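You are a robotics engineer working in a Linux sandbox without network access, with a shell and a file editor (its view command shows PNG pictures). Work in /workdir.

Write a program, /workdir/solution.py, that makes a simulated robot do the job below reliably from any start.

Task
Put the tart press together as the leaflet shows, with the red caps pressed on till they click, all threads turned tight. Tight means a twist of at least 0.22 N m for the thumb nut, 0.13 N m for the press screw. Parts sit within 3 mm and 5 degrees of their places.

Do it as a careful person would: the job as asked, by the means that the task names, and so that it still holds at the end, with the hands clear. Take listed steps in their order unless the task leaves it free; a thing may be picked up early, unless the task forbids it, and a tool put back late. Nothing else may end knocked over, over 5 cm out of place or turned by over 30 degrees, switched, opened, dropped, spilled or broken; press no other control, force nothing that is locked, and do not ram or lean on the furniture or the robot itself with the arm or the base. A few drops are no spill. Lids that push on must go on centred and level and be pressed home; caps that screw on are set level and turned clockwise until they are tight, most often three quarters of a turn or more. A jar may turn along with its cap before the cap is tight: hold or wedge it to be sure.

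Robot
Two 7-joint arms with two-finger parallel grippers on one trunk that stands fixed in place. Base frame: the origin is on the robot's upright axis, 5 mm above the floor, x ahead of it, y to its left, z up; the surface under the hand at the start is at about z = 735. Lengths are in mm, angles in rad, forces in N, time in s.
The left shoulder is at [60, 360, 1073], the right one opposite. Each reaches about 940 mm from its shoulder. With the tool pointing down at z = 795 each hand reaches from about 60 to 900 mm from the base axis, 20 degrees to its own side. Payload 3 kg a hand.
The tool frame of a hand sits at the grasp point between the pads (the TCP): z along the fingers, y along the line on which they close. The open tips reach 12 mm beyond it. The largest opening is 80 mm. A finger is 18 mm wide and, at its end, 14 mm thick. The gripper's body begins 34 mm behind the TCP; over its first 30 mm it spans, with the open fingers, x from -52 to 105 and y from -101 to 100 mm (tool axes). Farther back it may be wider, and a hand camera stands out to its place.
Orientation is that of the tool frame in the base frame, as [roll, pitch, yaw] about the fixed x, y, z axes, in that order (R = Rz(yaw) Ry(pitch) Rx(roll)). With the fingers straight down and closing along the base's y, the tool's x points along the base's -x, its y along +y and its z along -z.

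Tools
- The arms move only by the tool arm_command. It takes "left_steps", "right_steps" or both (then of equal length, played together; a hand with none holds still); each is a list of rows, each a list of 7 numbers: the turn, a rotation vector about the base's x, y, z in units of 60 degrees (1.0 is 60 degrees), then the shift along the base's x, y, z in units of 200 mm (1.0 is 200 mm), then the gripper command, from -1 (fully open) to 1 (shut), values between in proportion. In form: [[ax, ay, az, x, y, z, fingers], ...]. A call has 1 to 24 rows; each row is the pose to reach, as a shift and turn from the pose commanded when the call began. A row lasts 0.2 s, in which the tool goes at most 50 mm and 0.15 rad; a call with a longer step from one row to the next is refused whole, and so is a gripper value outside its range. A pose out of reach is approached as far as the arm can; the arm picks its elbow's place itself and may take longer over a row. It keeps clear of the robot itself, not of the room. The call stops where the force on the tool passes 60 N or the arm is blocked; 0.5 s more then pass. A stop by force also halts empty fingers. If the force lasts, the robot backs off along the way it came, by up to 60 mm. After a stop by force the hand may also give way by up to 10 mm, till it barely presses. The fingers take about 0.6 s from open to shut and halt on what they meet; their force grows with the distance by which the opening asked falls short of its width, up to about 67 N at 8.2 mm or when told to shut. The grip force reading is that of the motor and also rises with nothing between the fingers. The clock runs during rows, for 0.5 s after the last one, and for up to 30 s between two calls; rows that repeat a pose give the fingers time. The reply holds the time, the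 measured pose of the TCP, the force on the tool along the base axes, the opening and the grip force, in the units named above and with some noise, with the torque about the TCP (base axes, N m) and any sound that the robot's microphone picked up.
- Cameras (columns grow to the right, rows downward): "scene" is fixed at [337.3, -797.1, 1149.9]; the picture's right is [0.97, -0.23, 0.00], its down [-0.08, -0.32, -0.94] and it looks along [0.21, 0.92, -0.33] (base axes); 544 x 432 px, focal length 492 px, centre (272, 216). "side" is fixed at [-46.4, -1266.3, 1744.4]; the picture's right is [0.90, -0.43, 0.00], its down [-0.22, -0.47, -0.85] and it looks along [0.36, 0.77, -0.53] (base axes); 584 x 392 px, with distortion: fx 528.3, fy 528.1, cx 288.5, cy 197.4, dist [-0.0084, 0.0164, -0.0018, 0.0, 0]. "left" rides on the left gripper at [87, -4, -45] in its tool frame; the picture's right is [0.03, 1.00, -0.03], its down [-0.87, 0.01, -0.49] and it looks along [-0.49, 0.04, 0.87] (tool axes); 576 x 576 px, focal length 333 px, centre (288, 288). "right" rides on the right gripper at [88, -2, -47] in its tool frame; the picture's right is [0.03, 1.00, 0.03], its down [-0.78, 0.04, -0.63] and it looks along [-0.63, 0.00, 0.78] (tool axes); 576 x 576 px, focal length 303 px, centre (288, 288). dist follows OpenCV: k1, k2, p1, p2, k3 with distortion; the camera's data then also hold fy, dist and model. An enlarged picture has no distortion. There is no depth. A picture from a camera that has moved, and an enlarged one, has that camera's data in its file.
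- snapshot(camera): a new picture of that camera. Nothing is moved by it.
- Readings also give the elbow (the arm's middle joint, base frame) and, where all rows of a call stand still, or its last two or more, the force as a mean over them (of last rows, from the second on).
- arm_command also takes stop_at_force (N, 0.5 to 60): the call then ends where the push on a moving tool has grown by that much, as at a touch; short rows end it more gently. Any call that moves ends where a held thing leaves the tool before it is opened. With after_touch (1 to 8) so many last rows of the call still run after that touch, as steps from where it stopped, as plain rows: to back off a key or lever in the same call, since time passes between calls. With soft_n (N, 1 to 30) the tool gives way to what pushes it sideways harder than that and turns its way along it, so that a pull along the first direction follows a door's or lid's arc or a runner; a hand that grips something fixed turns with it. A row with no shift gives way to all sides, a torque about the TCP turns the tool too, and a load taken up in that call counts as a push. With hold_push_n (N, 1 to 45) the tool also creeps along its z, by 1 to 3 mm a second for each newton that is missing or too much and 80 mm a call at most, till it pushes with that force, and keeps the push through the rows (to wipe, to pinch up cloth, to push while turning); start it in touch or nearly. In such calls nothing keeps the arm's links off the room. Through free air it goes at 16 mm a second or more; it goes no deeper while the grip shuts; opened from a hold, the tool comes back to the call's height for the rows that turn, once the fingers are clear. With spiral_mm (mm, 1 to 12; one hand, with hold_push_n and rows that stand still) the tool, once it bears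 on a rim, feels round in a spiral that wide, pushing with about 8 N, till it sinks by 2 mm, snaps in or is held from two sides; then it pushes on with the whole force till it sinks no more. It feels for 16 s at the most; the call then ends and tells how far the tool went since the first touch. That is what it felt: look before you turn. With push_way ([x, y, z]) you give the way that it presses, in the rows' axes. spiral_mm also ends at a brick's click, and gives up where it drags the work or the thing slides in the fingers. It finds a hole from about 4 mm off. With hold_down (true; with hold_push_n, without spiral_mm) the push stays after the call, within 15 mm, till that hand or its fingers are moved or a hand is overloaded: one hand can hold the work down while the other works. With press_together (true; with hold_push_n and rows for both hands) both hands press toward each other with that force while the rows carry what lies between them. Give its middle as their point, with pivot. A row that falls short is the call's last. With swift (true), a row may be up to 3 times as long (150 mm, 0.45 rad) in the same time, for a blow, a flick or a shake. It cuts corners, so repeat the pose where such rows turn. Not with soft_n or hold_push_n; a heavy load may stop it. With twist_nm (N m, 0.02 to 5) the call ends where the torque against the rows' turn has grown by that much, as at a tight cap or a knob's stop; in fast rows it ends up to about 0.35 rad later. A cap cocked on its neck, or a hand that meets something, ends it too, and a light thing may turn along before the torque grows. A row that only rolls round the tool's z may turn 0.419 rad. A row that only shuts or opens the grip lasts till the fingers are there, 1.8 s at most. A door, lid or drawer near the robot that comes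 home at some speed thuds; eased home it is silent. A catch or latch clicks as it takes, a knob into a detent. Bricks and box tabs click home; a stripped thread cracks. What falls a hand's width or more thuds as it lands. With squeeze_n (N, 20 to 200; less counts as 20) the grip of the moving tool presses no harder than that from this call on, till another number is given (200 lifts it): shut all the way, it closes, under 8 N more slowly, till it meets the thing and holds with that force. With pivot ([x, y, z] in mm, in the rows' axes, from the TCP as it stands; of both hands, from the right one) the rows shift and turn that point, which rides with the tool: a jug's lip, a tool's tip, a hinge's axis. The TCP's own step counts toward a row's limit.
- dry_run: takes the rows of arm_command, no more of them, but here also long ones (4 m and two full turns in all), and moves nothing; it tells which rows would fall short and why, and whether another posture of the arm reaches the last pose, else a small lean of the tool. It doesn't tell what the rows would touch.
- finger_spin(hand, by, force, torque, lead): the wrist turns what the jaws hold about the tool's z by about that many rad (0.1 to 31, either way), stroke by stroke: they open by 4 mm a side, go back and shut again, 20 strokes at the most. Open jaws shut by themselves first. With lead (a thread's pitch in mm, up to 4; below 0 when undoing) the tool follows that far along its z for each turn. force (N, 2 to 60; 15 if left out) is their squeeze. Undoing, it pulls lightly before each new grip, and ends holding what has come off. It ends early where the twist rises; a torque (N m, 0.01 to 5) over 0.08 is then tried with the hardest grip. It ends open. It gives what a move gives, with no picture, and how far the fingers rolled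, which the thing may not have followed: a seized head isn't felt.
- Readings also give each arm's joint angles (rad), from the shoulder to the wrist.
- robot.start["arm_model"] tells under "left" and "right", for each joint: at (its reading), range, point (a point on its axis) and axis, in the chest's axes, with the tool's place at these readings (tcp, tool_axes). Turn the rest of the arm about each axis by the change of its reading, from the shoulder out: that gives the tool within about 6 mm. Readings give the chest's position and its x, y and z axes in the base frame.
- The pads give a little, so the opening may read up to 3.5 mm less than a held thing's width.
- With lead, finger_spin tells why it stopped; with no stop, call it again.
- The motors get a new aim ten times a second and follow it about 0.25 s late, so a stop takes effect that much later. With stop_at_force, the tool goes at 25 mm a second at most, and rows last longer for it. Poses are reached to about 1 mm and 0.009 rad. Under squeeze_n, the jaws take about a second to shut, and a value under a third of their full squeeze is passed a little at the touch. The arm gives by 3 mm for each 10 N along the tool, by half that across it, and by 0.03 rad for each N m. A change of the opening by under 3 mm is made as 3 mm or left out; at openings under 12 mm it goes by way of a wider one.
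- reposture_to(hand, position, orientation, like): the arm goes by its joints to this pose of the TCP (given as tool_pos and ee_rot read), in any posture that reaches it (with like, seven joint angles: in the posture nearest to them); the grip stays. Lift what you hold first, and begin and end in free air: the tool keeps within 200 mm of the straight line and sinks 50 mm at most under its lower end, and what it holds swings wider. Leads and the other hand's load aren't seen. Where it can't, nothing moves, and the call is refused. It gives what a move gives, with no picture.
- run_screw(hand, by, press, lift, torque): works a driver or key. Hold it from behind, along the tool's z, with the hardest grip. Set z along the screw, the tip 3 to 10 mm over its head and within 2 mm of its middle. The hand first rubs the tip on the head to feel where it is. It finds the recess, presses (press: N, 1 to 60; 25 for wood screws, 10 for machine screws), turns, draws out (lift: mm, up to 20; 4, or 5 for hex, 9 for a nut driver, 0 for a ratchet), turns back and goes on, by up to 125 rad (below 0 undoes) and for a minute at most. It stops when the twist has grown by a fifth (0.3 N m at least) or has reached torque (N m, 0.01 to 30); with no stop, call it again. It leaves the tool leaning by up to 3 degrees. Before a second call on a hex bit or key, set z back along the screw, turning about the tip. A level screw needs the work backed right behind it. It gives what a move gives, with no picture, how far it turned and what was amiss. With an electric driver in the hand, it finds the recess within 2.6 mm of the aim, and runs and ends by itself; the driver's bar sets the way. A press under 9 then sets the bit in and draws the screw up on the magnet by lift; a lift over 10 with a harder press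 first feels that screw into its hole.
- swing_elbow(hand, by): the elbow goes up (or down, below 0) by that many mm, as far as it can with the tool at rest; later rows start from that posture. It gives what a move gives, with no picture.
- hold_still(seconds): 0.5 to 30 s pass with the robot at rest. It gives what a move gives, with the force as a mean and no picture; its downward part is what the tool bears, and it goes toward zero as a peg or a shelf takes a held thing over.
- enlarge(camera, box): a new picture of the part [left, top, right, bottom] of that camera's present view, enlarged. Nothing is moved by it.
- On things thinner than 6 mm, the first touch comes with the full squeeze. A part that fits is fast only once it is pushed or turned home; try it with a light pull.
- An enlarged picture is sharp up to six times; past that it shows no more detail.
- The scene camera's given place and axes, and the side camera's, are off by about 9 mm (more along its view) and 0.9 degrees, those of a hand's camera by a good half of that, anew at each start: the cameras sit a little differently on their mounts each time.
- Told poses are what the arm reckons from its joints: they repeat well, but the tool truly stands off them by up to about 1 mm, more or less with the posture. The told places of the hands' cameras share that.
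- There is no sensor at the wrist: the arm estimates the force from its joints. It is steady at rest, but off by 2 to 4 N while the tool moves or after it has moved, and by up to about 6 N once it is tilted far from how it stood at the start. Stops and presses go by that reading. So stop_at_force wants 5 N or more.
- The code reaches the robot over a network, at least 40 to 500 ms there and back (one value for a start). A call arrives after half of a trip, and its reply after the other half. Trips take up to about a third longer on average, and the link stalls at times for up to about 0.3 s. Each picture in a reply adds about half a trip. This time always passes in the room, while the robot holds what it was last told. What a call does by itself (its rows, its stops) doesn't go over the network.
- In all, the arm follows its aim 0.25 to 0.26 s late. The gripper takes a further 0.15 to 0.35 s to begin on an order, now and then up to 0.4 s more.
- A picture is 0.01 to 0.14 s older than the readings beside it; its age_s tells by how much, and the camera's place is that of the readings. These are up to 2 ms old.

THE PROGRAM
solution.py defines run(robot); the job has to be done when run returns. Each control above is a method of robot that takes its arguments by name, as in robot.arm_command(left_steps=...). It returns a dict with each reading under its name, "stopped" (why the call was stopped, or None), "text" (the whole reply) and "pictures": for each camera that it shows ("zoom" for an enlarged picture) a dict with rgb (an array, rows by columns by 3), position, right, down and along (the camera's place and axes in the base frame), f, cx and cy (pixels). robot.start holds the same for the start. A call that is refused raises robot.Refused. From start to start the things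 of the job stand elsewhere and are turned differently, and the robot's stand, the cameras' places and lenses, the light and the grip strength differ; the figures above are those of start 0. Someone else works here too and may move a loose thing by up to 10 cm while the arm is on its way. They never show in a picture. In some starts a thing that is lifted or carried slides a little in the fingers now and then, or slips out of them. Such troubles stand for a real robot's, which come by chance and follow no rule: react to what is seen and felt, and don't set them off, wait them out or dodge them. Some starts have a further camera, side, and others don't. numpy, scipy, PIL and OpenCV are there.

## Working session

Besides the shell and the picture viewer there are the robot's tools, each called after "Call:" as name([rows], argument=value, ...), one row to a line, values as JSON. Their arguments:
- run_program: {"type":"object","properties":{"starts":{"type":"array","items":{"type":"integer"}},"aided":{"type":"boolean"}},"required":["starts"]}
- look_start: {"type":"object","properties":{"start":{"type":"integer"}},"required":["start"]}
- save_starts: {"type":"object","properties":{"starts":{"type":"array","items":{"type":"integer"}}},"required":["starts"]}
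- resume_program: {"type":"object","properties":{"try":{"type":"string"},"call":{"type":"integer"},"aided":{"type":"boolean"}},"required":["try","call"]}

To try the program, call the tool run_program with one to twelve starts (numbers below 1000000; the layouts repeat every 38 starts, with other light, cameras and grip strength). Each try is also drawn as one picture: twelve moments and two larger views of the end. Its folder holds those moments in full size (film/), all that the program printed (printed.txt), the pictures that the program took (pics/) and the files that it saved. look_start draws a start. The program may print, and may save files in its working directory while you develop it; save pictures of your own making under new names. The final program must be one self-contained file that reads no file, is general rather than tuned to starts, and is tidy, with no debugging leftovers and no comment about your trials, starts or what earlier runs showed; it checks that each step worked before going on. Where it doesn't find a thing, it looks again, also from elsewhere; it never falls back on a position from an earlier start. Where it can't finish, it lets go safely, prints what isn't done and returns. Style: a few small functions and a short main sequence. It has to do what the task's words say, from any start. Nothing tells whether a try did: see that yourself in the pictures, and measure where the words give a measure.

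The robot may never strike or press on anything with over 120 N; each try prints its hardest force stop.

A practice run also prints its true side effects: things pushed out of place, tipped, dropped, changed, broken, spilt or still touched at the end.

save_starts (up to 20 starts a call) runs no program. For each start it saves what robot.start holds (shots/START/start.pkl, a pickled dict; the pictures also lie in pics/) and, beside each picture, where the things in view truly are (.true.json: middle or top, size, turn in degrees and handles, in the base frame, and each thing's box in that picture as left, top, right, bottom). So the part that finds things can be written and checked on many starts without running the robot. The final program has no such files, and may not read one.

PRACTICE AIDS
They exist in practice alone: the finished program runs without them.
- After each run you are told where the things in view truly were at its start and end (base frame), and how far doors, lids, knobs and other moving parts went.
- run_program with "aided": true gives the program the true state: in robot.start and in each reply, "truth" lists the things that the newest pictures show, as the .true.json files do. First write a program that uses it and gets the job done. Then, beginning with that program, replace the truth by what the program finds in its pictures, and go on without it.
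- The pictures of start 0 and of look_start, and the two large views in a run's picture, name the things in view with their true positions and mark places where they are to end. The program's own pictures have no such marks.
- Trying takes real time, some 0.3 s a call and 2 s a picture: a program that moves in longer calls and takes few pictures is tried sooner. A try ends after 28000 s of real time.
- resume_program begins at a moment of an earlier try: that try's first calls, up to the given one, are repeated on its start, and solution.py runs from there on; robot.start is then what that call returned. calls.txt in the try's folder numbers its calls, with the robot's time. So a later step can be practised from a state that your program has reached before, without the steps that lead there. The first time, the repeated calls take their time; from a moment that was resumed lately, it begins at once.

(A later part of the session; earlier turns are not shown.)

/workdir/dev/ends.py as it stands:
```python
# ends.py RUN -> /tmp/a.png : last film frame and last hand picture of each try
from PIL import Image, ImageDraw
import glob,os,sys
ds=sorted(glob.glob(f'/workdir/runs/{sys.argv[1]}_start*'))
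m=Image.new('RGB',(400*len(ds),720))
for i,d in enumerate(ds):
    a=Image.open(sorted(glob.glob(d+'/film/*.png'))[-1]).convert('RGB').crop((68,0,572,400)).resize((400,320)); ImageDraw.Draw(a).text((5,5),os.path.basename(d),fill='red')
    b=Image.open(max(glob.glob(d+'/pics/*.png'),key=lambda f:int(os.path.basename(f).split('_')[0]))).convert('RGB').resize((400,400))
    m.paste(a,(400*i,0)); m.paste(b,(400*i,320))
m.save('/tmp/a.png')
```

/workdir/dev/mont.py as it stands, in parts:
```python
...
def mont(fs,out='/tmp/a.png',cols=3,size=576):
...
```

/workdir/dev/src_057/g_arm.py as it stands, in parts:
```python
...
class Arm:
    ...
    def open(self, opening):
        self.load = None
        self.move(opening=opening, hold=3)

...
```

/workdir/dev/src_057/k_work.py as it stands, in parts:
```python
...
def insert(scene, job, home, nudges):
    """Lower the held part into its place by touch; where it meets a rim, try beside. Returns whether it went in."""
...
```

View /tmp/a.png

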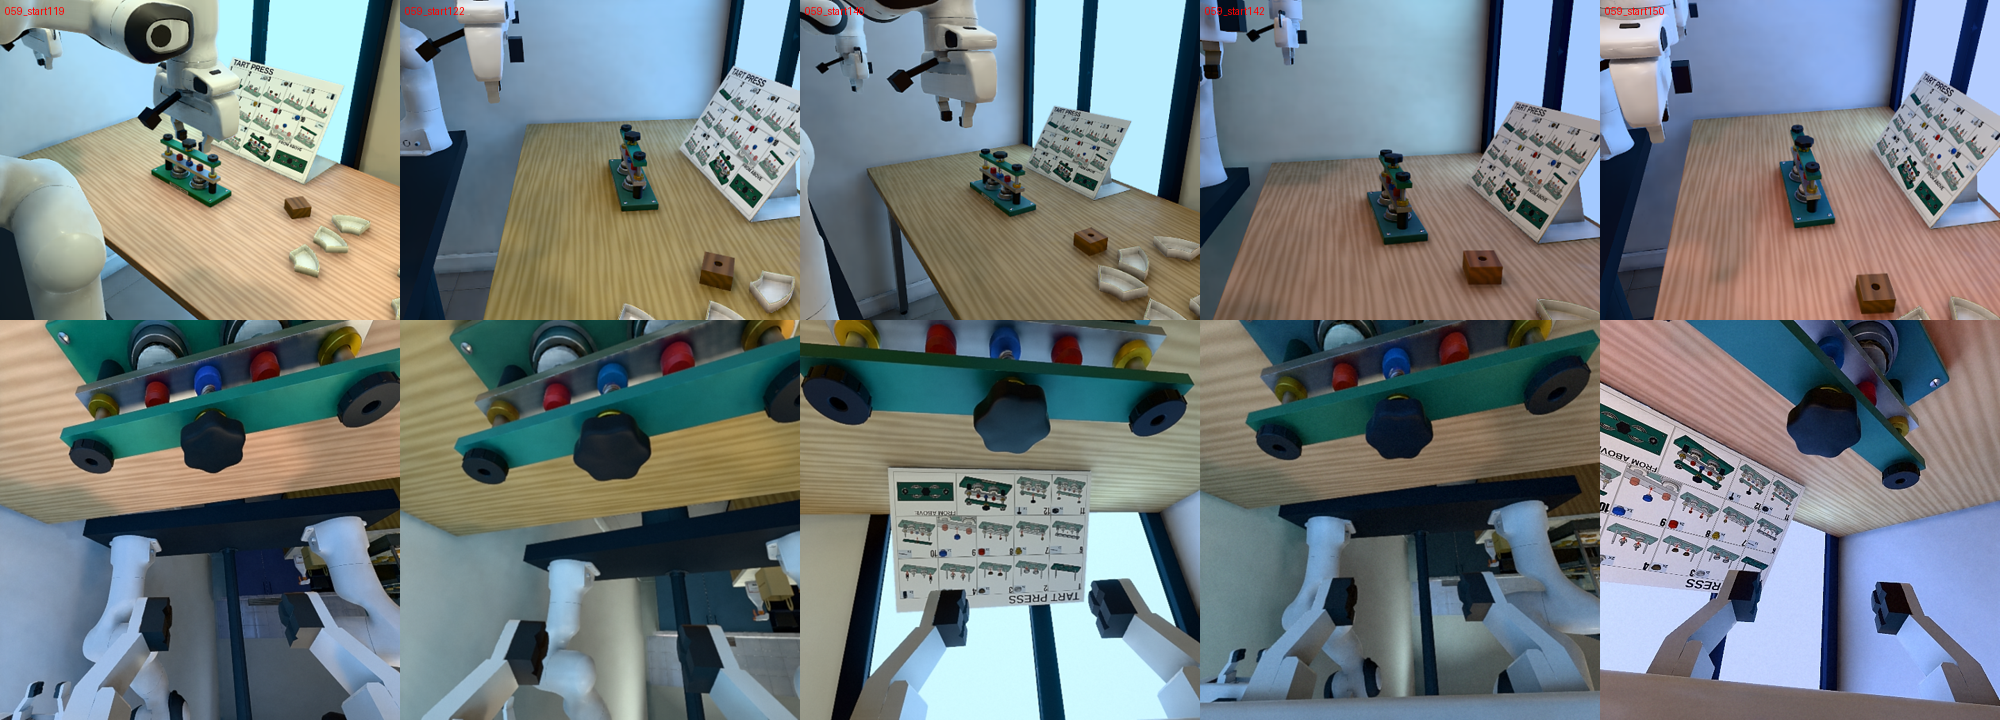

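Call:
run_program(starts=[114,115,116,117,118])

```text
start 114: the program ran to its end; ended at 2501 s after 994 calls; force stops 0; side effects: none; picture: runs/060_start114/film.png
truly, at the start (base frame, mm): press die middle [605.0, 419.0, 744.0], turned -105.0 degrees; fluted tart tin middle [374.0, -148.0, 743.0], turned -85.0 degrees; press plunger middle [523.0, 28.0, 762.0], turned -65.0 degrees; stop sleeve middle [620.0, -232.0, 756.0], turned -159.0 degrees; guide bush middle [441.0, -84.0, 744.0], turned 46.0 degrees; press die middle [780.0, -194.0, 744.0], turned -137.0 degrees; fluted tart tin middle [481.0, 70.0, 743.0], turned -95.0 degrees; press plunger middle [466.0, 390.0, 762.0], turned -29.0 degrees; stop sleeve middle [751.0, 198.0, 756.0], turned -109.0 degrees; guide bush middle [568.0, -328.0, 744.0], turned -138.0 degrees; ram bar middle [668.0, 79.0, 740.0], turned -79.0 degrees; thrust pad middle [456.0, 153.0, 743.0], turned 27.0 degrees; press bridge middle [741.0, 17.0, 742.0], turned -86.0 degrees; plunger cap middle [729.0, -179.0, 743.0], turned -91.0 degrees; thumb nut middle [809.0, -46.0, 742.0], turned 1.0 degrees; plunger cap middle [748.0, -146.0, 743.0], turned -89.0 degrees
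truly, at the end (base frame, mm): press die middle [589.0, 69.0, 762.0], turned -162.0 degrees; fluted tart tin middle [592.0, -20.0, 767.0], turned -24.0 degrees; press plunger middle [589.0, 70.0, 789.0], turned -123.0 degrees; stop sleeve middle [593.0, -73.0, 774.0], turned -157.0 degrees; guide bush middle [588.0, 123.0, 806.0], turned 48.0 degrees; press die middle [592.0, -20.0, 762.0], turned -74.0 degrees; fluted tart tin middle [589.0, 70.0, 767.0], turned -148.0 degrees; press plunger middle [592.0, -20.0, 789.0], turned -58.0 degrees; stop sleeve middle [588.0, 122.0, 774.0], turned -107.0 degrees; guide bush middle [593.0, -73.0, 806.0], turned -135.0 degrees; ram bar middle [590.0, 25.0, 801.0], turned 92.0 degrees; thrust pad middle [590.0, 25.0, 807.0], turned -26.0 degrees; press bridge middle [591.0, 25.0, 854.0], turned -88.0 degrees; plunger cap middle [592.0, -20.0, 816.0], turned -4.0 degrees; thumb nut middle [594.0, -73.0, 865.0], turned -12.0 degrees; plunger cap middle [589.0, 70.0, 815.0], turned 178.0 degrees
Looking again: the plunger is not where it was.
The tart press is put together.

start 115: the program ran to its end; ended at 2166 s after 1047 calls; force stops 0; side effects: none; picture: runs/060_start115/film.png
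truly, at the start (base frame, mm): press die middle [714.0, -170.0, 758.0], turned -178.0 degrees; fluted tart tin middle [668.0, -114.0, 757.0], turned -142.0 degrees; press plunger middle [702.0, 253.0, 778.0], turned -140.0 degrees; stop sleeve middle [522.0, -320.0, 771.0], turned -88.0 degrees; guide bush middle [460.0, -182.0, 759.0], turned 49.0 degrees; press die middle [598.0, 406.0, 758.0], turned 68.0 degrees; fluted tart tin middle [558.0, 228.0, 757.0], turned -134.0 degrees; press plunger middle [390.0, 119.0, 778.0], turned 141.0 degrees; stop sleeve middle [545.0, -274.0, 771.0], turned -27.0 degrees; guide bush middle [664.0, -206.0, 759.0], turned 101.0 degrees; ram bar middle [659.0, 58.0, 754.0], turned -84.0 degrees; thrust pad middle [397.0, -126.0, 757.0], turned -92.0 degrees; press bridge middle [740.0, 29.0, 756.0], turned -88.0 degrees; plunger cap middle [454.0, 34.0, 757.0], turned 129.0 degrees; thumb nut middle [476.0, -268.0, 756.0], turned -166.0 degrees; plunger cap middle [319.0, -294.0, 757.0], turned 106.0 degrees
truly, at the end (base frame, mm): press die middle [563.0, -29.0, 778.0], turned -110.0 degrees; fluted tart tin middle [563.0, -29.0, 783.0], turned -124.0 degrees; press plunger middle [559.0, 67.0, 806.0], turned 163.0 degrees; stop sleeve middle [555.0, 124.0, 791.0], turned -84.0 degrees; guide bush middle [555.0, 124.0, 824.0], turned 45.0 degrees; press die middle [558.0, 67.0, 778.0], turned 16.0 degrees; fluted tart tin middle [558.0, 67.0, 783.0], turned -137.0 degrees; press plunger middle [563.0, -28.0, 806.0], turned -157.0 degrees; stop sleeve middle [567.0, -85.0, 791.0], turned -55.0 degrees; guide bush middle [567.0, -85.0, 824.0], turned 99.0 degrees; ram bar middle [561.0, 19.0, 819.0], turned 93.0 degrees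; thrust pad middle [561.0, 20.0, 826.0], turned -147.0 degrees; press bridge middle [561.0, 20.0, 876.0], turned -87.0 degrees; plunger cap middle [563.0, -28.0, 834.0], turned -172.0 degrees; thumb nut middle [567.0, -85.0, 888.0], turned 85.0 degrees; plunger cap middle [559.0, 67.0, 834.0], turned 61.0 degrees
Looking again: the tin slipped out of the fingers.
Looking again: the pad is not where it was.
Looking again: the bridge slipped out of the fingers.
The tart press is put together.

start 116: the program ran to its end; ended at 1917 s after 843 calls; force stops 0; side effects: none; picture: runs/060_start116/film.png
truly, at the start (base frame, mm): press die middle [847.0, -317.0, 751.0], turned -31.0 degrees; fluted tart tin middle [910.0, -250.0, 751.0], turned -113.0 degrees; press plunger middle [772.0, 248.0, 771.0], turned -74.0 degrees; stop sleeve middle [778.0, 489.0, 764.0], turned 162.0 degrees; guide bush middle [421.0, -121.0, 752.0], turned 105.0 degrees; press die middle [433.0, 149.0, 751.0], turned -145.0 degrees; fluted tart tin middle [528.0, 293.0, 751.0], turned -114.0 degrees; press plunger middle [545.0, -142.0, 771.0], turned -79.0 degrees; stop sleeve middle [683.0, -160.0, 764.0], turned 145.0 degrees; guide bush middle [583.0, -178.0, 752.0], turned 152.0 degrees; ram bar middle [767.0, -48.0, 748.0], turned -78.0 degrees; thrust pad middle [447.0, 7.0, 751.0], turned 129.0 degrees; press bridge middle [672.0, 131.0, 750.0], turned -80.0 degrees; plunger cap middle [485.0, 113.0, 751.0], turned 116.0 degrees; thumb nut middle [580.0, 438.0, 750.0], turned 152.0 degrees; plunger cap middle [754.0, -355.0, 751.0], turned 33.0 degrees
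truly, at the end (base frame, mm): press die middle [614.0, -10.0, 771.0], turned 35.0 degrees; fluted tart tin middle [614.0, -10.0, 776.0], turned -102.0 degrees; press plunger middle [604.0, 85.0, 800.0], turned -127.0 degrees; stop sleeve middle [620.0, -65.0, 784.0], turned 158.0 degrees; guide bush middle [598.0, 142.0, 817.0], turned 105.0 degrees; press die middle [604.0, 86.0, 771.0], turned 161.0 degrees; fluted tart tin middle [604.0, 86.0, 776.0], turned -168.0 degrees; press plunger middle [614.0, -9.0, 800.0], turned -3.0 degrees; stop sleeve middle [599.0, 142.0, 784.0], turned 146.0 degrees; guide bush middle [620.0, -65.0, 817.0], turned 134.0 degrees; ram bar middle [609.0, 38.0, 812.0], turned -84.0 degrees; thrust pad middle [609.0, 39.0, 819.0], turned 85.0 degrees; press bridge middle [609.0, 39.0, 868.0], turned -84.0 degrees; plunger cap middle [604.0, 85.0, 827.0], turned 67.0 degrees; thumb nut middle [599.0, 141.0, 880.0], turned -7.0 degrees; plunger cap middle [614.0, -9.0, 827.0], turned 108.0 degrees
Looking again: something is in the way of the die.
The tart press is put together.

start 117: the program ran to its end; ended at 2263 s after 953 calls; force stops 0; side effects: none; picture: runs/060_start117/film.png
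truly, at the start (base frame, mm): press die middle [447.0, 325.0, 754.0], turned -175.0 degrees; fluted tart tin middle [822.0, -199.0, 754.0], turned 52.0 degrees; press plunger middle [527.0, -32.0, 773.0], turned -119.0 degrees; stop sleeve middle [493.0, 35.0, 766.0], turned -104.0 degrees; guide bush middle [385.0, -199.0, 755.0], turned 87.0 degrees; press die middle [438.0, -115.0, 754.0], turned 153.0 degrees; fluted tart tin middle [541.0, -99.0, 754.0], turned 102.0 degrees; press plunger middle [834.0, 365.0, 773.0], turned -107.0 degrees; stop sleeve middle [601.0, -167.0, 766.0], turned -173.0 degrees; guide bush middle [583.0, 309.0, 755.0], turned -8.0 degrees; ram bar middle [703.0, 83.0, 751.0], turned -96.0 degrees; thrust pad middle [423.0, 228.0, 754.0], turned 44.0 degrees; press bridge middle [775.0, 141.0, 753.0], turned -99.0 degrees; plunger cap middle [461.0, -354.0, 754.0], turned 62.0 degrees; thumb nut middle [801.0, -126.0, 753.0], turned 151.0 degrees; plunger cap middle [706.0, 394.0, 754.0], turned 164.0 degrees
truly, at the end (base frame, mm): press die middle [610.0, 87.0, 773.0], turned 129.0 degrees; fluted tart tin middle [619.0, -4.0, 778.0], turned 118.0 degrees; press plunger middle [619.0, -4.0, 801.0], turned -54.0 degrees; stop sleeve middle [605.0, 141.0, 785.0], turned -104.0 degrees; guide bush middle [624.0, -58.0, 818.0], turned 65.0 degrees; press die middle [618.0, -3.0, 773.0], turned -142.0 degrees; fluted tart tin middle [610.0, 87.0, 778.0], turned -2.0 degrees; press plunger middle [610.0, 87.0, 801.0], turned -162.0 degrees; stop sleeve middle [624.0, -57.0, 785.0], turned 180.0 degrees; guide bush middle [605.0, 141.0, 818.0], turned -8.0 degrees; ram bar middle [614.0, 42.0, 813.0], turned 96.0 degrees; thrust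 pad middle [614.0, 42.0, 819.0], turned -5.0 degrees; press bridge middle [614.0, 42.0, 867.0], turned 95.0 degrees; plunger cap middle [619.0, -4.0, 827.0], turned 123.0 degrees; thumb nut middle [624.0, -58.0, 878.0], turned 27.0 degrees; plunger cap middle [610.0, 87.0, 827.0], turned 115.0 degrees
The tart press is put together.

start 118: the program ran to its end; ended at 2693 s after 1136 calls; force stops 0; side effects: none; picture: runs/060_start118/film.png
truly, at the start (base frame, mm): press die middle [407.0, 218.0, 754.0], turned -71.0 degrees; fluted tart tin middle [529.0, -118.0, 754.0], turned -156.0 degrees; press plunger middle [561.0, 553.0, 774.0], turned 57.0 degrees; stop sleeve middle [468.0, 27.0, 767.0], turned 13.0 degrees; guide bush middle [786.0, -218.0, 755.0], turned 100.0 degrees; press die middle [586.0, 471.0, 754.0], turned 66.0 degrees; fluted tart tin middle [355.0, 334.0, 754.0], turned -43.0 degrees; press plunger middle [778.0, 472.0, 774.0], turned -68.0 degrees; stop sleeve middle [510.0, 123.0, 767.0], turned -64.0 degrees; guide bush middle [795.0, -74.0, 755.0], turned 152.0 degrees; ram bar middle [754.0, 193.0, 751.0], turned 98.0 degrees; thrust pad middle [484.0, 198.0, 754.0], turned -178.0 degrees; press bridge middle [675.0, 217.0, 753.0], turned 109.0 degrees; plunger cap middle [593.0, 391.0, 754.0], turned 155.0 degrees; thumb nut middle [657.0, 73.0, 753.0], turned -40.0 degrees; plunger cap middle [645.0, 167.0, 754.0], turned 4.0 degrees
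truly, at the end (base frame, mm): press die middle [577.0, 146.0, 774.0], turned -7.0 degrees; fluted tart tin middle [572.0, 239.0, 779.0], turned 138.0 degrees; press plunger middle [577.0, 146.0, 802.0], turned 122.0 degrees; stop sleeve middle [580.0, 90.0, 786.0], turned 11.0 degrees; guide bush middle [569.0, 295.0, 820.0], turned -106.0 degrees; press die middle [571.0, 239.0, 774.0], turned 23.0 degrees; fluted tart tin middle [577.0, 146.0, 779.0], turned 75.0 degrees; press plunger middle [573.0, 240.0, 802.0], turned -125.0 degrees; stop sleeve middle [569.0, 295.0, 786.0], turned -76.0 degrees; guide bush middle [580.0, 90.0, 820.0], turned 154.0 degrees; ram bar middle [574.0, 193.0, 814.0], turned -87.0 degrees; thrust pad middle [574.0, 193.0, 821.0], turned 135.0 degrees; press bridge middle [575.0, 193.0, 870.0], turned 93.0 degrees; plunger cap middle [573.0, 240.0, 829.0], turned -177.0 degrees; thumb nut middle [569.0, 295.0, 882.0], turned 39.0 degrees; plunger cap middle [577.0, 146.0, 829.0], turned -111.0 degrees
Looking again: the plunger slipped out of the fingers.
Looking again: the bush slipped out of the fingers.
The tart press is put together.
```

```bash
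cd /workdir && head -c 600 runs/059_start142/calls.txt; echo; cat runs/059_start142/printed.txt; cat dev/mont.py; ls runs/059_start142/pics/*.png | xargs -n1 basename | sort -n | tr '\n' ' ' | sed 's/.png//g; s/_left/l/g; s/_right/r/g'
```

```text
1 2.0 s reposture_to
2 3.6 s reposture_to
3 5.8 s reposture_to
4 6.9 s arm_command
5 7.0 s snapshot
6 9.3 s reposture_to
7 10.4 s arm_command
8 10.5 s snapshot
9 12.1 s reposture_to
10 13.3 s arm_command
11 13.4 s snapshot
12 16.1 s reposture_to
13 17.3 s arm_command
14 17.4 s snapshot
15 20.4 s reposture_to
16 21.6 s arm_command
17 21.7 s snapshot
18 23.4 s reposture_to
19 24.6 s arm_command
20 24.6 s snapshot
21 26.9 s reposture_to
22 28.0 s arm_command
23 28.1 s snapshot
24 39.0 s reposture_to
25 40.2 s arm_command
26 40.3 s snapshot
27 43.3 s reposture_to
28 44.5 s arm_command
29 44.5 s sn
Looking again: the pad does not go in.
Looking again: the pad is not home.
Looking again: the pad is not in its place.
The tart press is put together.
import sys,glob
from PIL import Image,ImageDraw
def mont(fs,out='/tmp/a.png',cols=3,size=576):
    rows=(len(fs)+cols-1)//cols
    W=Image.new('RGB',(cols*size,rows*size))
    for i,f in enumerate(fs):
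        im=Image.open(f) if isinstance(f,str) else Image.fromarray(f)
        k=size/max(im.size);im=im.convert('RGB').resize((int(im.size[0]*k),int(im.size[1]*k)),Image.LANCZOS)
        if isinstance(f,str): ImageDraw.Draw(im).text((3,3),f.split('/')[-1],fill=(255,255,0))
        W.paste(im,((i%cols)*size,(i//cols)*size))
    W.save(out)
if __name__=='__main__':
    mont(sys.argv[3:],cols=int(sys.argv[1]),size=int(sys.argv[2]))
000l 000r 000_scene 000_side 006l 009l 013l 017l 020l 024l 027l 031l 035l 038l 043r 047r 050r 054r 058r 061r 065r 069r 073r 076r 083r 087r 094r 104r 112l 115l 122l 132l 137l 140l 147l 157l 162l 165l 172l 181l 186l 190l 195l 198l 205l 214l 219l 222l 228l 238l 242l 245l 252l 261l 269r 272r 279r 289r 294r 297r 303r 316l 320l 325l 329l 332l 338l 349l 354l 364l 369l 373l 377l 382l 386l 389l 395l 406l 413r 416r 422r 432r 436r 450r 454r 457r 463r 473r 477r 497r 501r 504r 511r 523l 527l 531l 536l 539l 545l 554l 558l 572l 579r 582r 588r 601l 605l 609l 613l 616l 622l 632l 636l 649l 656r 659r 666r 678r 739r 748r 752r 756r 761r 770l 773l 776l 779l 782l 785l 788l 791r 794r 797r 800r 803r 806r 810r 817r 820r 826r 835r 839r 859r 869l 872l 875l 878l 881l 884l 887l 890r 893r 896r 899r 902r 905r 908r 916r 920r 939r 949l 952l 955l 958l 962l 965l 968l 971r 974r 977r 980r 983r 986r 989r 996l 1000l 1004l 1009l 1012l 1018l 1027l 1031l 1040l 1044l 1054l 1059l 1063l 1067l 1071l 1075l 1078l 1084l 1093l 1097l 1101l 1107l 1118l 1157l 1161l 1164l 1170l 1181l 1228l 1235r 1238r 1244r 1255r 1302r 
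```

```bash
cd /workdir; p=runs/059_start142/pics; python3 dev/mont.py 5 380 $p/{656,659,666,678,739,810,817,820,826,835,839,859,916,920,939}_right.png; cp /tmp/a.png /tmp/b.png; python3 dev/ends.py 060
```

```text
(no output)
```

View /tmp/a.png

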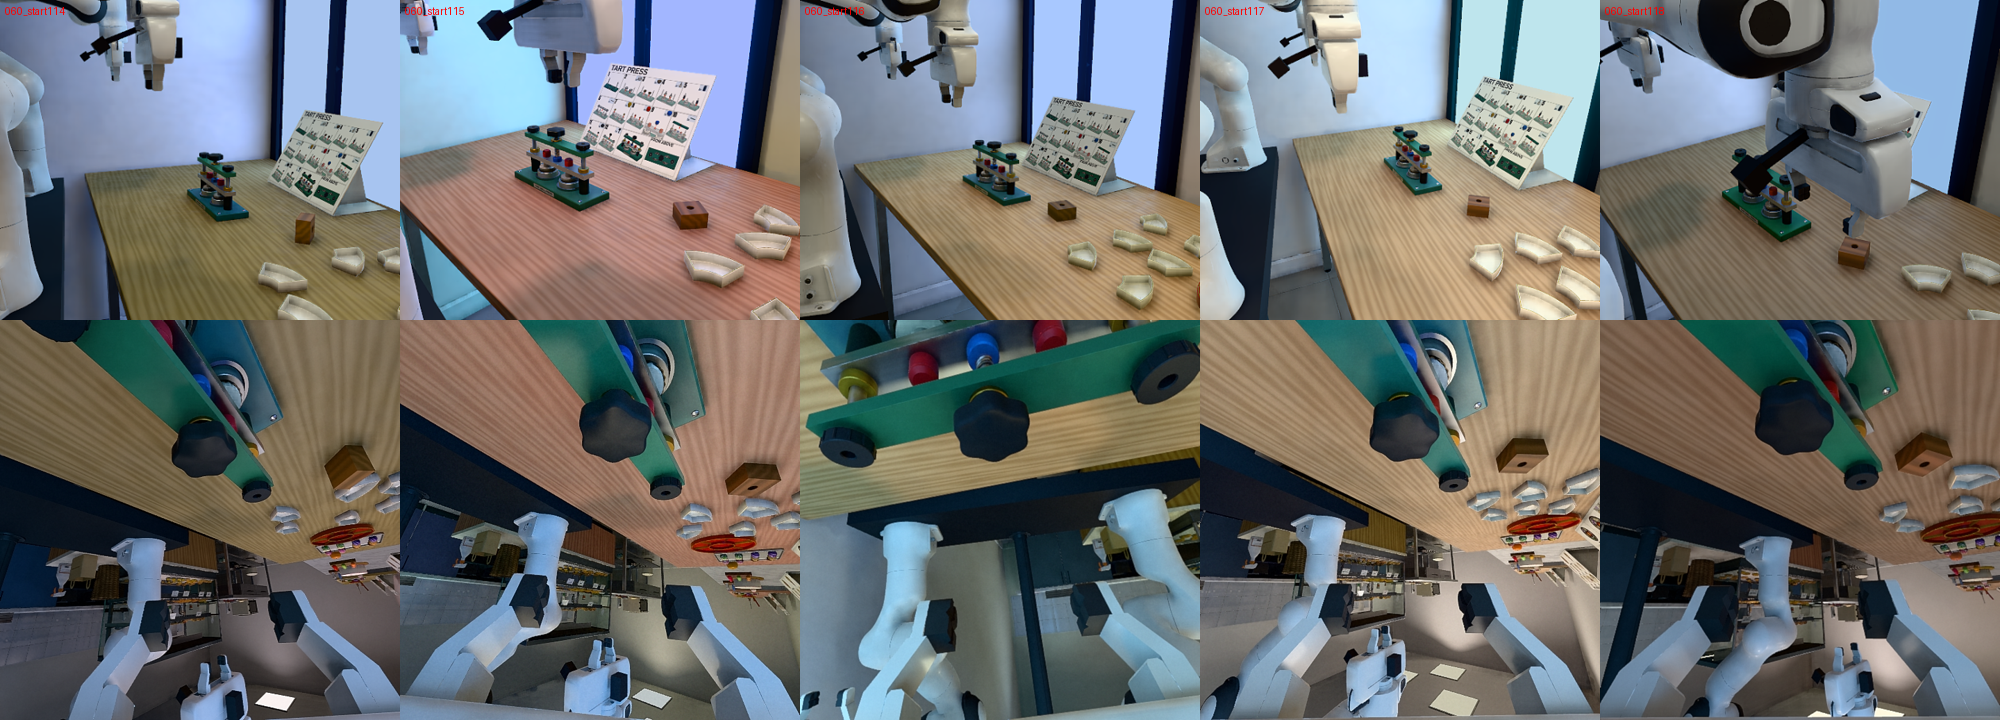

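View /tmp/b.png

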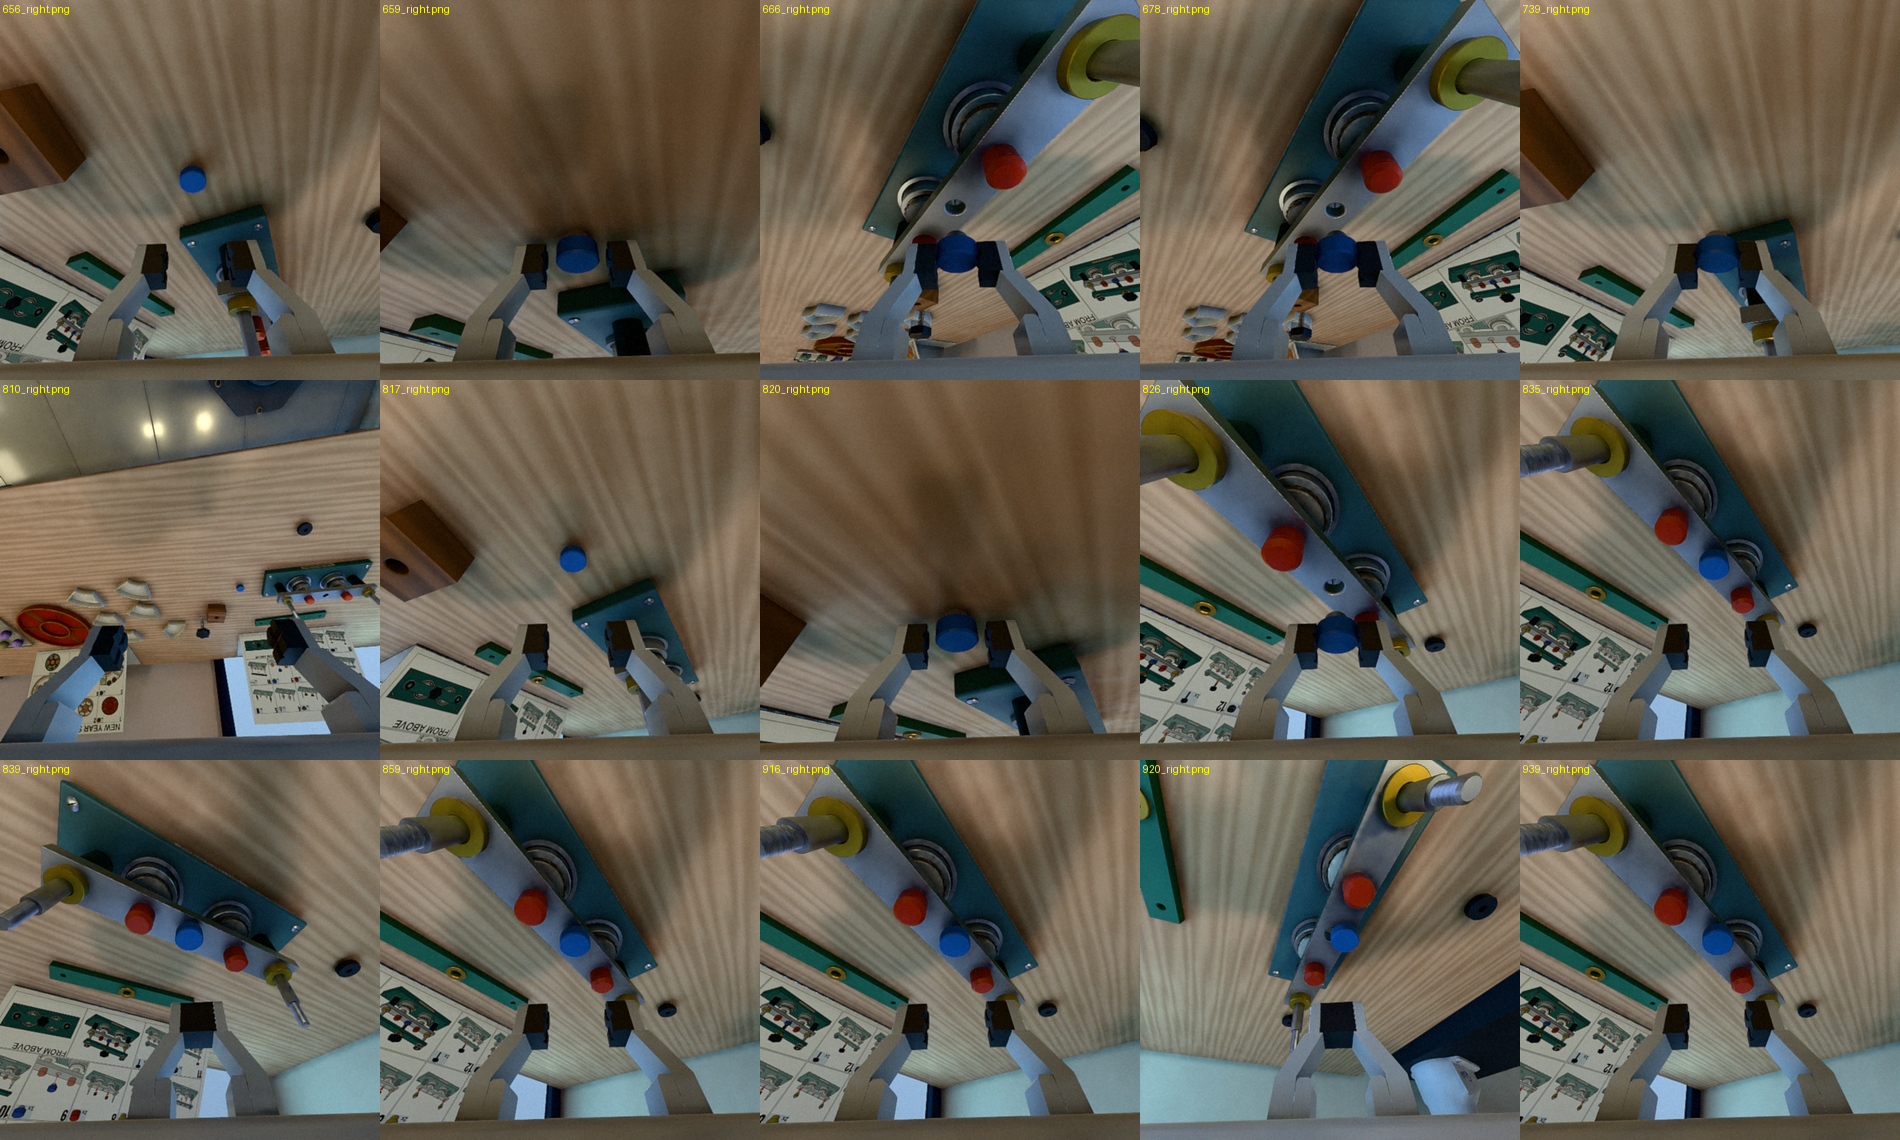

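```bash
cd /workdir && python3 - <<'E'
import sys; sys.path.insert(0,'dev')
from mont import mont
from PIL import Image
import numpy as np
p='runs/059_start142/pics/'
def c(n,x,y,r=70): return np.array(Image.open(p+f'{n}_right.png').convert('RGB').crop((x-r,y-r,x+r,y+r)))
mont([c(666,296,340),c(678,296,340),c(826,295,340),c(835,294,285),c(839,287,268),c(859,294,278),c(920,305,268),c(939,298,275)],cols=4,size=450)
E
grep -n snapshot runs/059_start142/calls.txt | awk -F'[: ]' '{print NR":"$2}' | sed -n '118,132p' | tr '\n' ' '; cat dev/t19.py; cat dev/src/z_dev.py; cat dev/r.sh
```

```text
118:703 119:707 120:716 121:719 122:722 123:725 124:728 125:731 126:734 127:737 128:740 129:743 130:746 131:749 132:752 # rebuild the scene of a final-build run from its pictures; then redo the inspections (groups of close views)
exec(open('/workdir/dev/off.py').read())
import json,os
def note(*a): pass
run,st,name=sys.argv[1:4]
start=pickle.load(open(f'/workdir/shots/{st}/start.pkl','rb')); robot=types.SimpleNamespace(start=start)
fs=iter([f for f in sorted(glob.glob(f'runs/{run}/pics/*.json'),key=lambda f:int(os.path.basename(f).split('_')[0])) if not os.path.basename(f).startswith('000')])
arms={s:Arm(robot,s) for s in('left','right')}; off={s:inv(View(start['pictures'][s],a).told)@a.pose for s,a in arms.items()}
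def look(_=None):
    f=next(fs); n,side=os.path.basename(f)[:-5].split('_'); a=arms[side]
    pic=json.load(open(f)); pic['rgb']=cv2.imread(f[:-4]+'png')[...,::-1].copy()
    v=View(pic,a); v.hand=v.told@off[side]; v.rgb=pic['rgb']; v.tag=int(n); return v
Arm.look=look; Arm.swing=Arm.open=lambda *a:None
sc=Scene(list(arms.values())); print(len(sc.loose),sc.table,sc.scale)
sc.loose=[p for p in sc.loose if p.name not in('die','tin')]
sc.placed=[Thing('die',sc.shapes['die'],inv(sc.base.pose)@sc.seat('die',x)) for x in RINGS]
group=[];done=0
while done<14:
    v=look()
    if v.tag<225: continue
    if 860<v.hand[2,3]<1040 and abs(v.hand[2,2])>0.99 and (not group or norm((v.hand-group[0].hand)[:2,3])<130 and len(group)<4): group.append(v.mask_hand()); continue
    if len(group)>=3:
        at=sc.floor(np.median([g.hand[:3,3] for g in group],0)); g=Thing(name,sc.shapes[name],frame(at))
        s=closer_fit(g,group,at,sc.around(g)); done+=1
        print([g.tag for g in group],s.middle,f'tilt {np.degrees(np.arccos(s.pose[2,2].clip(-1,1))):.0f} score {s.score:.2f} miss {colour_miss(s,group,KINDS[name].colour):.2f}',sc.sunk(s),flush=True)
    group=[v.mask_hand()] if 860<v.hand[2,3]<1040 and abs(v.hand[2,2])>0.99 else []


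# ---- dev hooks
import pickle, os, time, traceback, io
np.set_printoptions(precision=2, suppress=True, linewidth=220)
DEV = dict(calls=0, time=0, shown=0, t0=time.time(), log=[])
def _fmt(x):
    if isinstance(x, (float, np.floating)): return f'{x:.2f}'
    if isinstance(x, (list, tuple)): return '(' + ' '.join(map(_fmt, x)) + ')'
    if isinstance(x, np.ndarray) and x.ndim == 1: return '[' + ' '.join(map(_fmt, x)) + ']'
    return str(x)
def note(*a):
    with open('notes.txt', 'a') as f: f.write(f"{DEV['calls']} " + ' '.join(map(_fmt, a)) + '\n')
def heard(reply):
    return {k: v for k, v in reply.items() if k not in DEV['keys'] and 'mean force' not in k and 'stops so far' not in k and 'as much as was asked' not in str(v)}
def show(view, *things):
    im = np.clip(np.exp(view.image) - 20, 0, 255).astype('u1')
    for t in things:
        for u in view.outline(t.shape, t.pose)[1]: cv2.circle(im, tuple((u * 16).round().astype(int)), 10, (255, 0, 255), -1, cv2.LINE_AA, 4)
    DEV['shown'] += 1
    cv2.imwrite(f"o{DEV['calls']:03d}_{DEV['shown']:03d}.jpg", im[..., ::-1])
class _P(pickle.Pickler):
    def persistent_id(self, o):
        if isinstance(o, _Spy): return 'robot'
        if isinstance(o, np.ndarray) and o.shape == (576, 576, 3): return 'image'
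        if isinstance(o, type) and globals().get(o.__name__) is o and o.__module__ == Arm.__module__: return o.__name__
class _U(pickle.Unpickler):
    def persistent_load(self, n): return DEV.get(n) if n in ('robot', 'image') else globals()[n]
def keep(state, name=''):
    note('== keep', name, 'sim', DEV['time'], 'real', time.time() - DEV['t0'])
    with open(f"s{DEV['calls']:03d}.pkl", 'wb') as f: _P(f).dump(state)
def restore(path): return _U(open(path, 'rb')).load()
class _Spy:
    def __init__(s, robot): s.r = robot; s.start = robot.start; s.Refused = robot.Refused
    def __getattr__(s, n):
        def call(**k):
            DEV['calls'] += 1
            r = getattr(s.r, n)(**k)
            DEV['time'] = r.get('time_s', DEV['time']); DEV['truth'] = r.get('truth', DEV.get('truth'))
            if 'time_s' in r:
                DEV['last'] = r
                if heard(r): note('   *', n, heard(r))
            return r
        return call
_look = Arm.look
def _logged_look(self):
    pic = self.robot.snapshot(camera=self.side)['pictures'][self.side]
    DEV['log'].append(dict(pic, rgb=cv2.imencode('.png', pic['rgb'])[1], tag=DEV['calls'], p=self.pose[:3, 3], R=self.pose[:3, :3], w=self.opening, side=self.side, mount=self.mount, truth=DEV.get('truth')))
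    return View(pic, self)
Arm.look = _logged_look
_run, _Scene = run, Scene
def run(robot):
    DEV['robot'] = spy = _Spy(robot)
    DEV['keys'] = set(robot.start) | {'stopped', 'text', 'pictures', 'truth'} | {f"{s} joints allow a turn about the tool's z of" for s in ('left', 'right')}
    DEV['keys'] = {k for k in DEV['keys'] if 'sound' not in k and 'heard' not in k}
    if robot.start.get('time_s', 1) > 0:
        path = open('/workdir/dev/resume.txt').read().strip(); old = restore(path); DEV['calls'] = int(path.split('/s')[-1][:-4])
        def init(self, arms):
            for new, o in zip(arms, old.arms): o.__dict__ = {**new.__dict__, **o.__dict__}
            self.__dict__.update(old.__dict__); arms[:] = old.arms
            DEV['log'] = L = pickle.load(open(os.path.dirname(path) + '/log.pkl', 'rb'))[:17]
            self.first_images = [View(dict(l, rgb=cv2.imdecode(l['rgb'], 1)), arms[0]).image for l in L[:7] + L[10:17]]
        Scene.__init__ = init
    try:
        if os.path.exists('/workdir/dev/exp.py'): exec(open('/workdir/dev/exp.py').read(), globals())
        _run(spy)
    except Exception:
        note('\n'.join(l for l in traceback.format_exc().splitlines()[4:] if '^^' not in l and '~~' not in l)); print(traceback.format_exc()[-100:])
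    note('== end sim', DEV['time'], 'real', time.time() - DEV['t0'])
    pickle.dump(DEV['log'], open('log.pkl', 'wb'))
#!/bin/bash
awk -v a=$2 -v b=$3 '$1+0>=a && $1+0<=b' /workdir/runs/$1/notes.txt | grep -v "travel\|== keep" | cut -c1-${4:-130}
```

View /tmp/a.png

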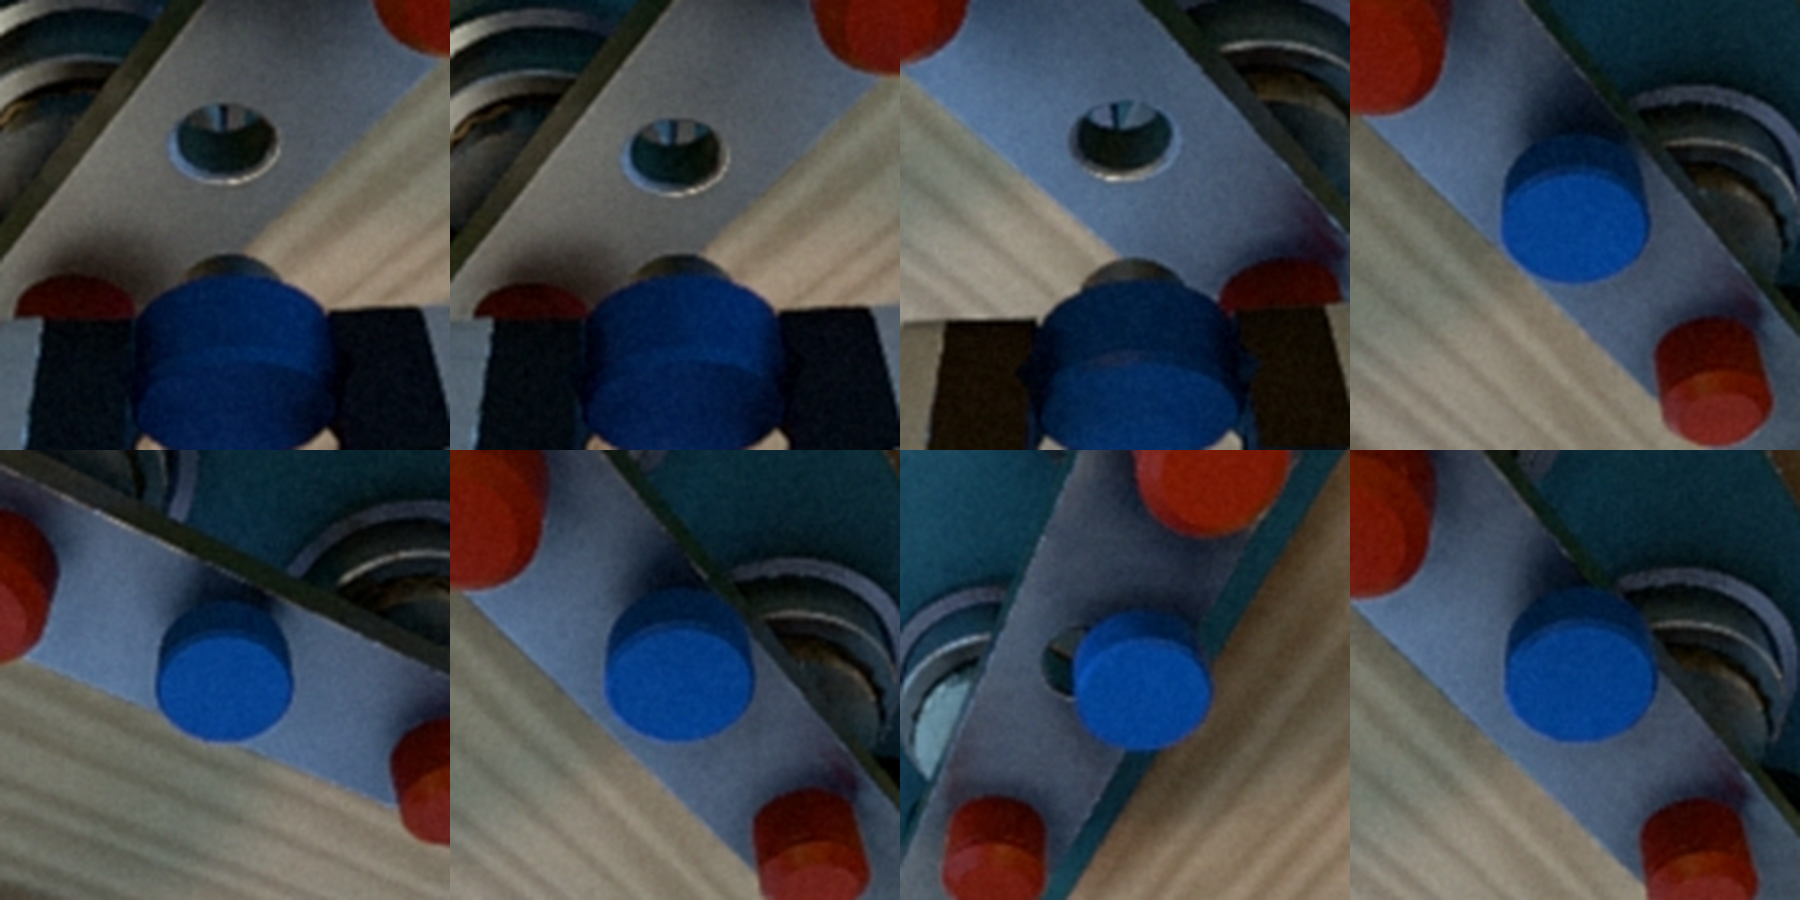

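Call:
save_starts(starts=[142,119])

```text
shots/142: start.pkl, pics/000_scene.true.json, pics/000_right.true.json, pics/000_left.true.json, pics/000_side.true.json
shots/119: start.pkl, pics/000_scene.true.json, pics/000_right.true.json, pics/000_left.true.json, pics/000_side.true.json
```

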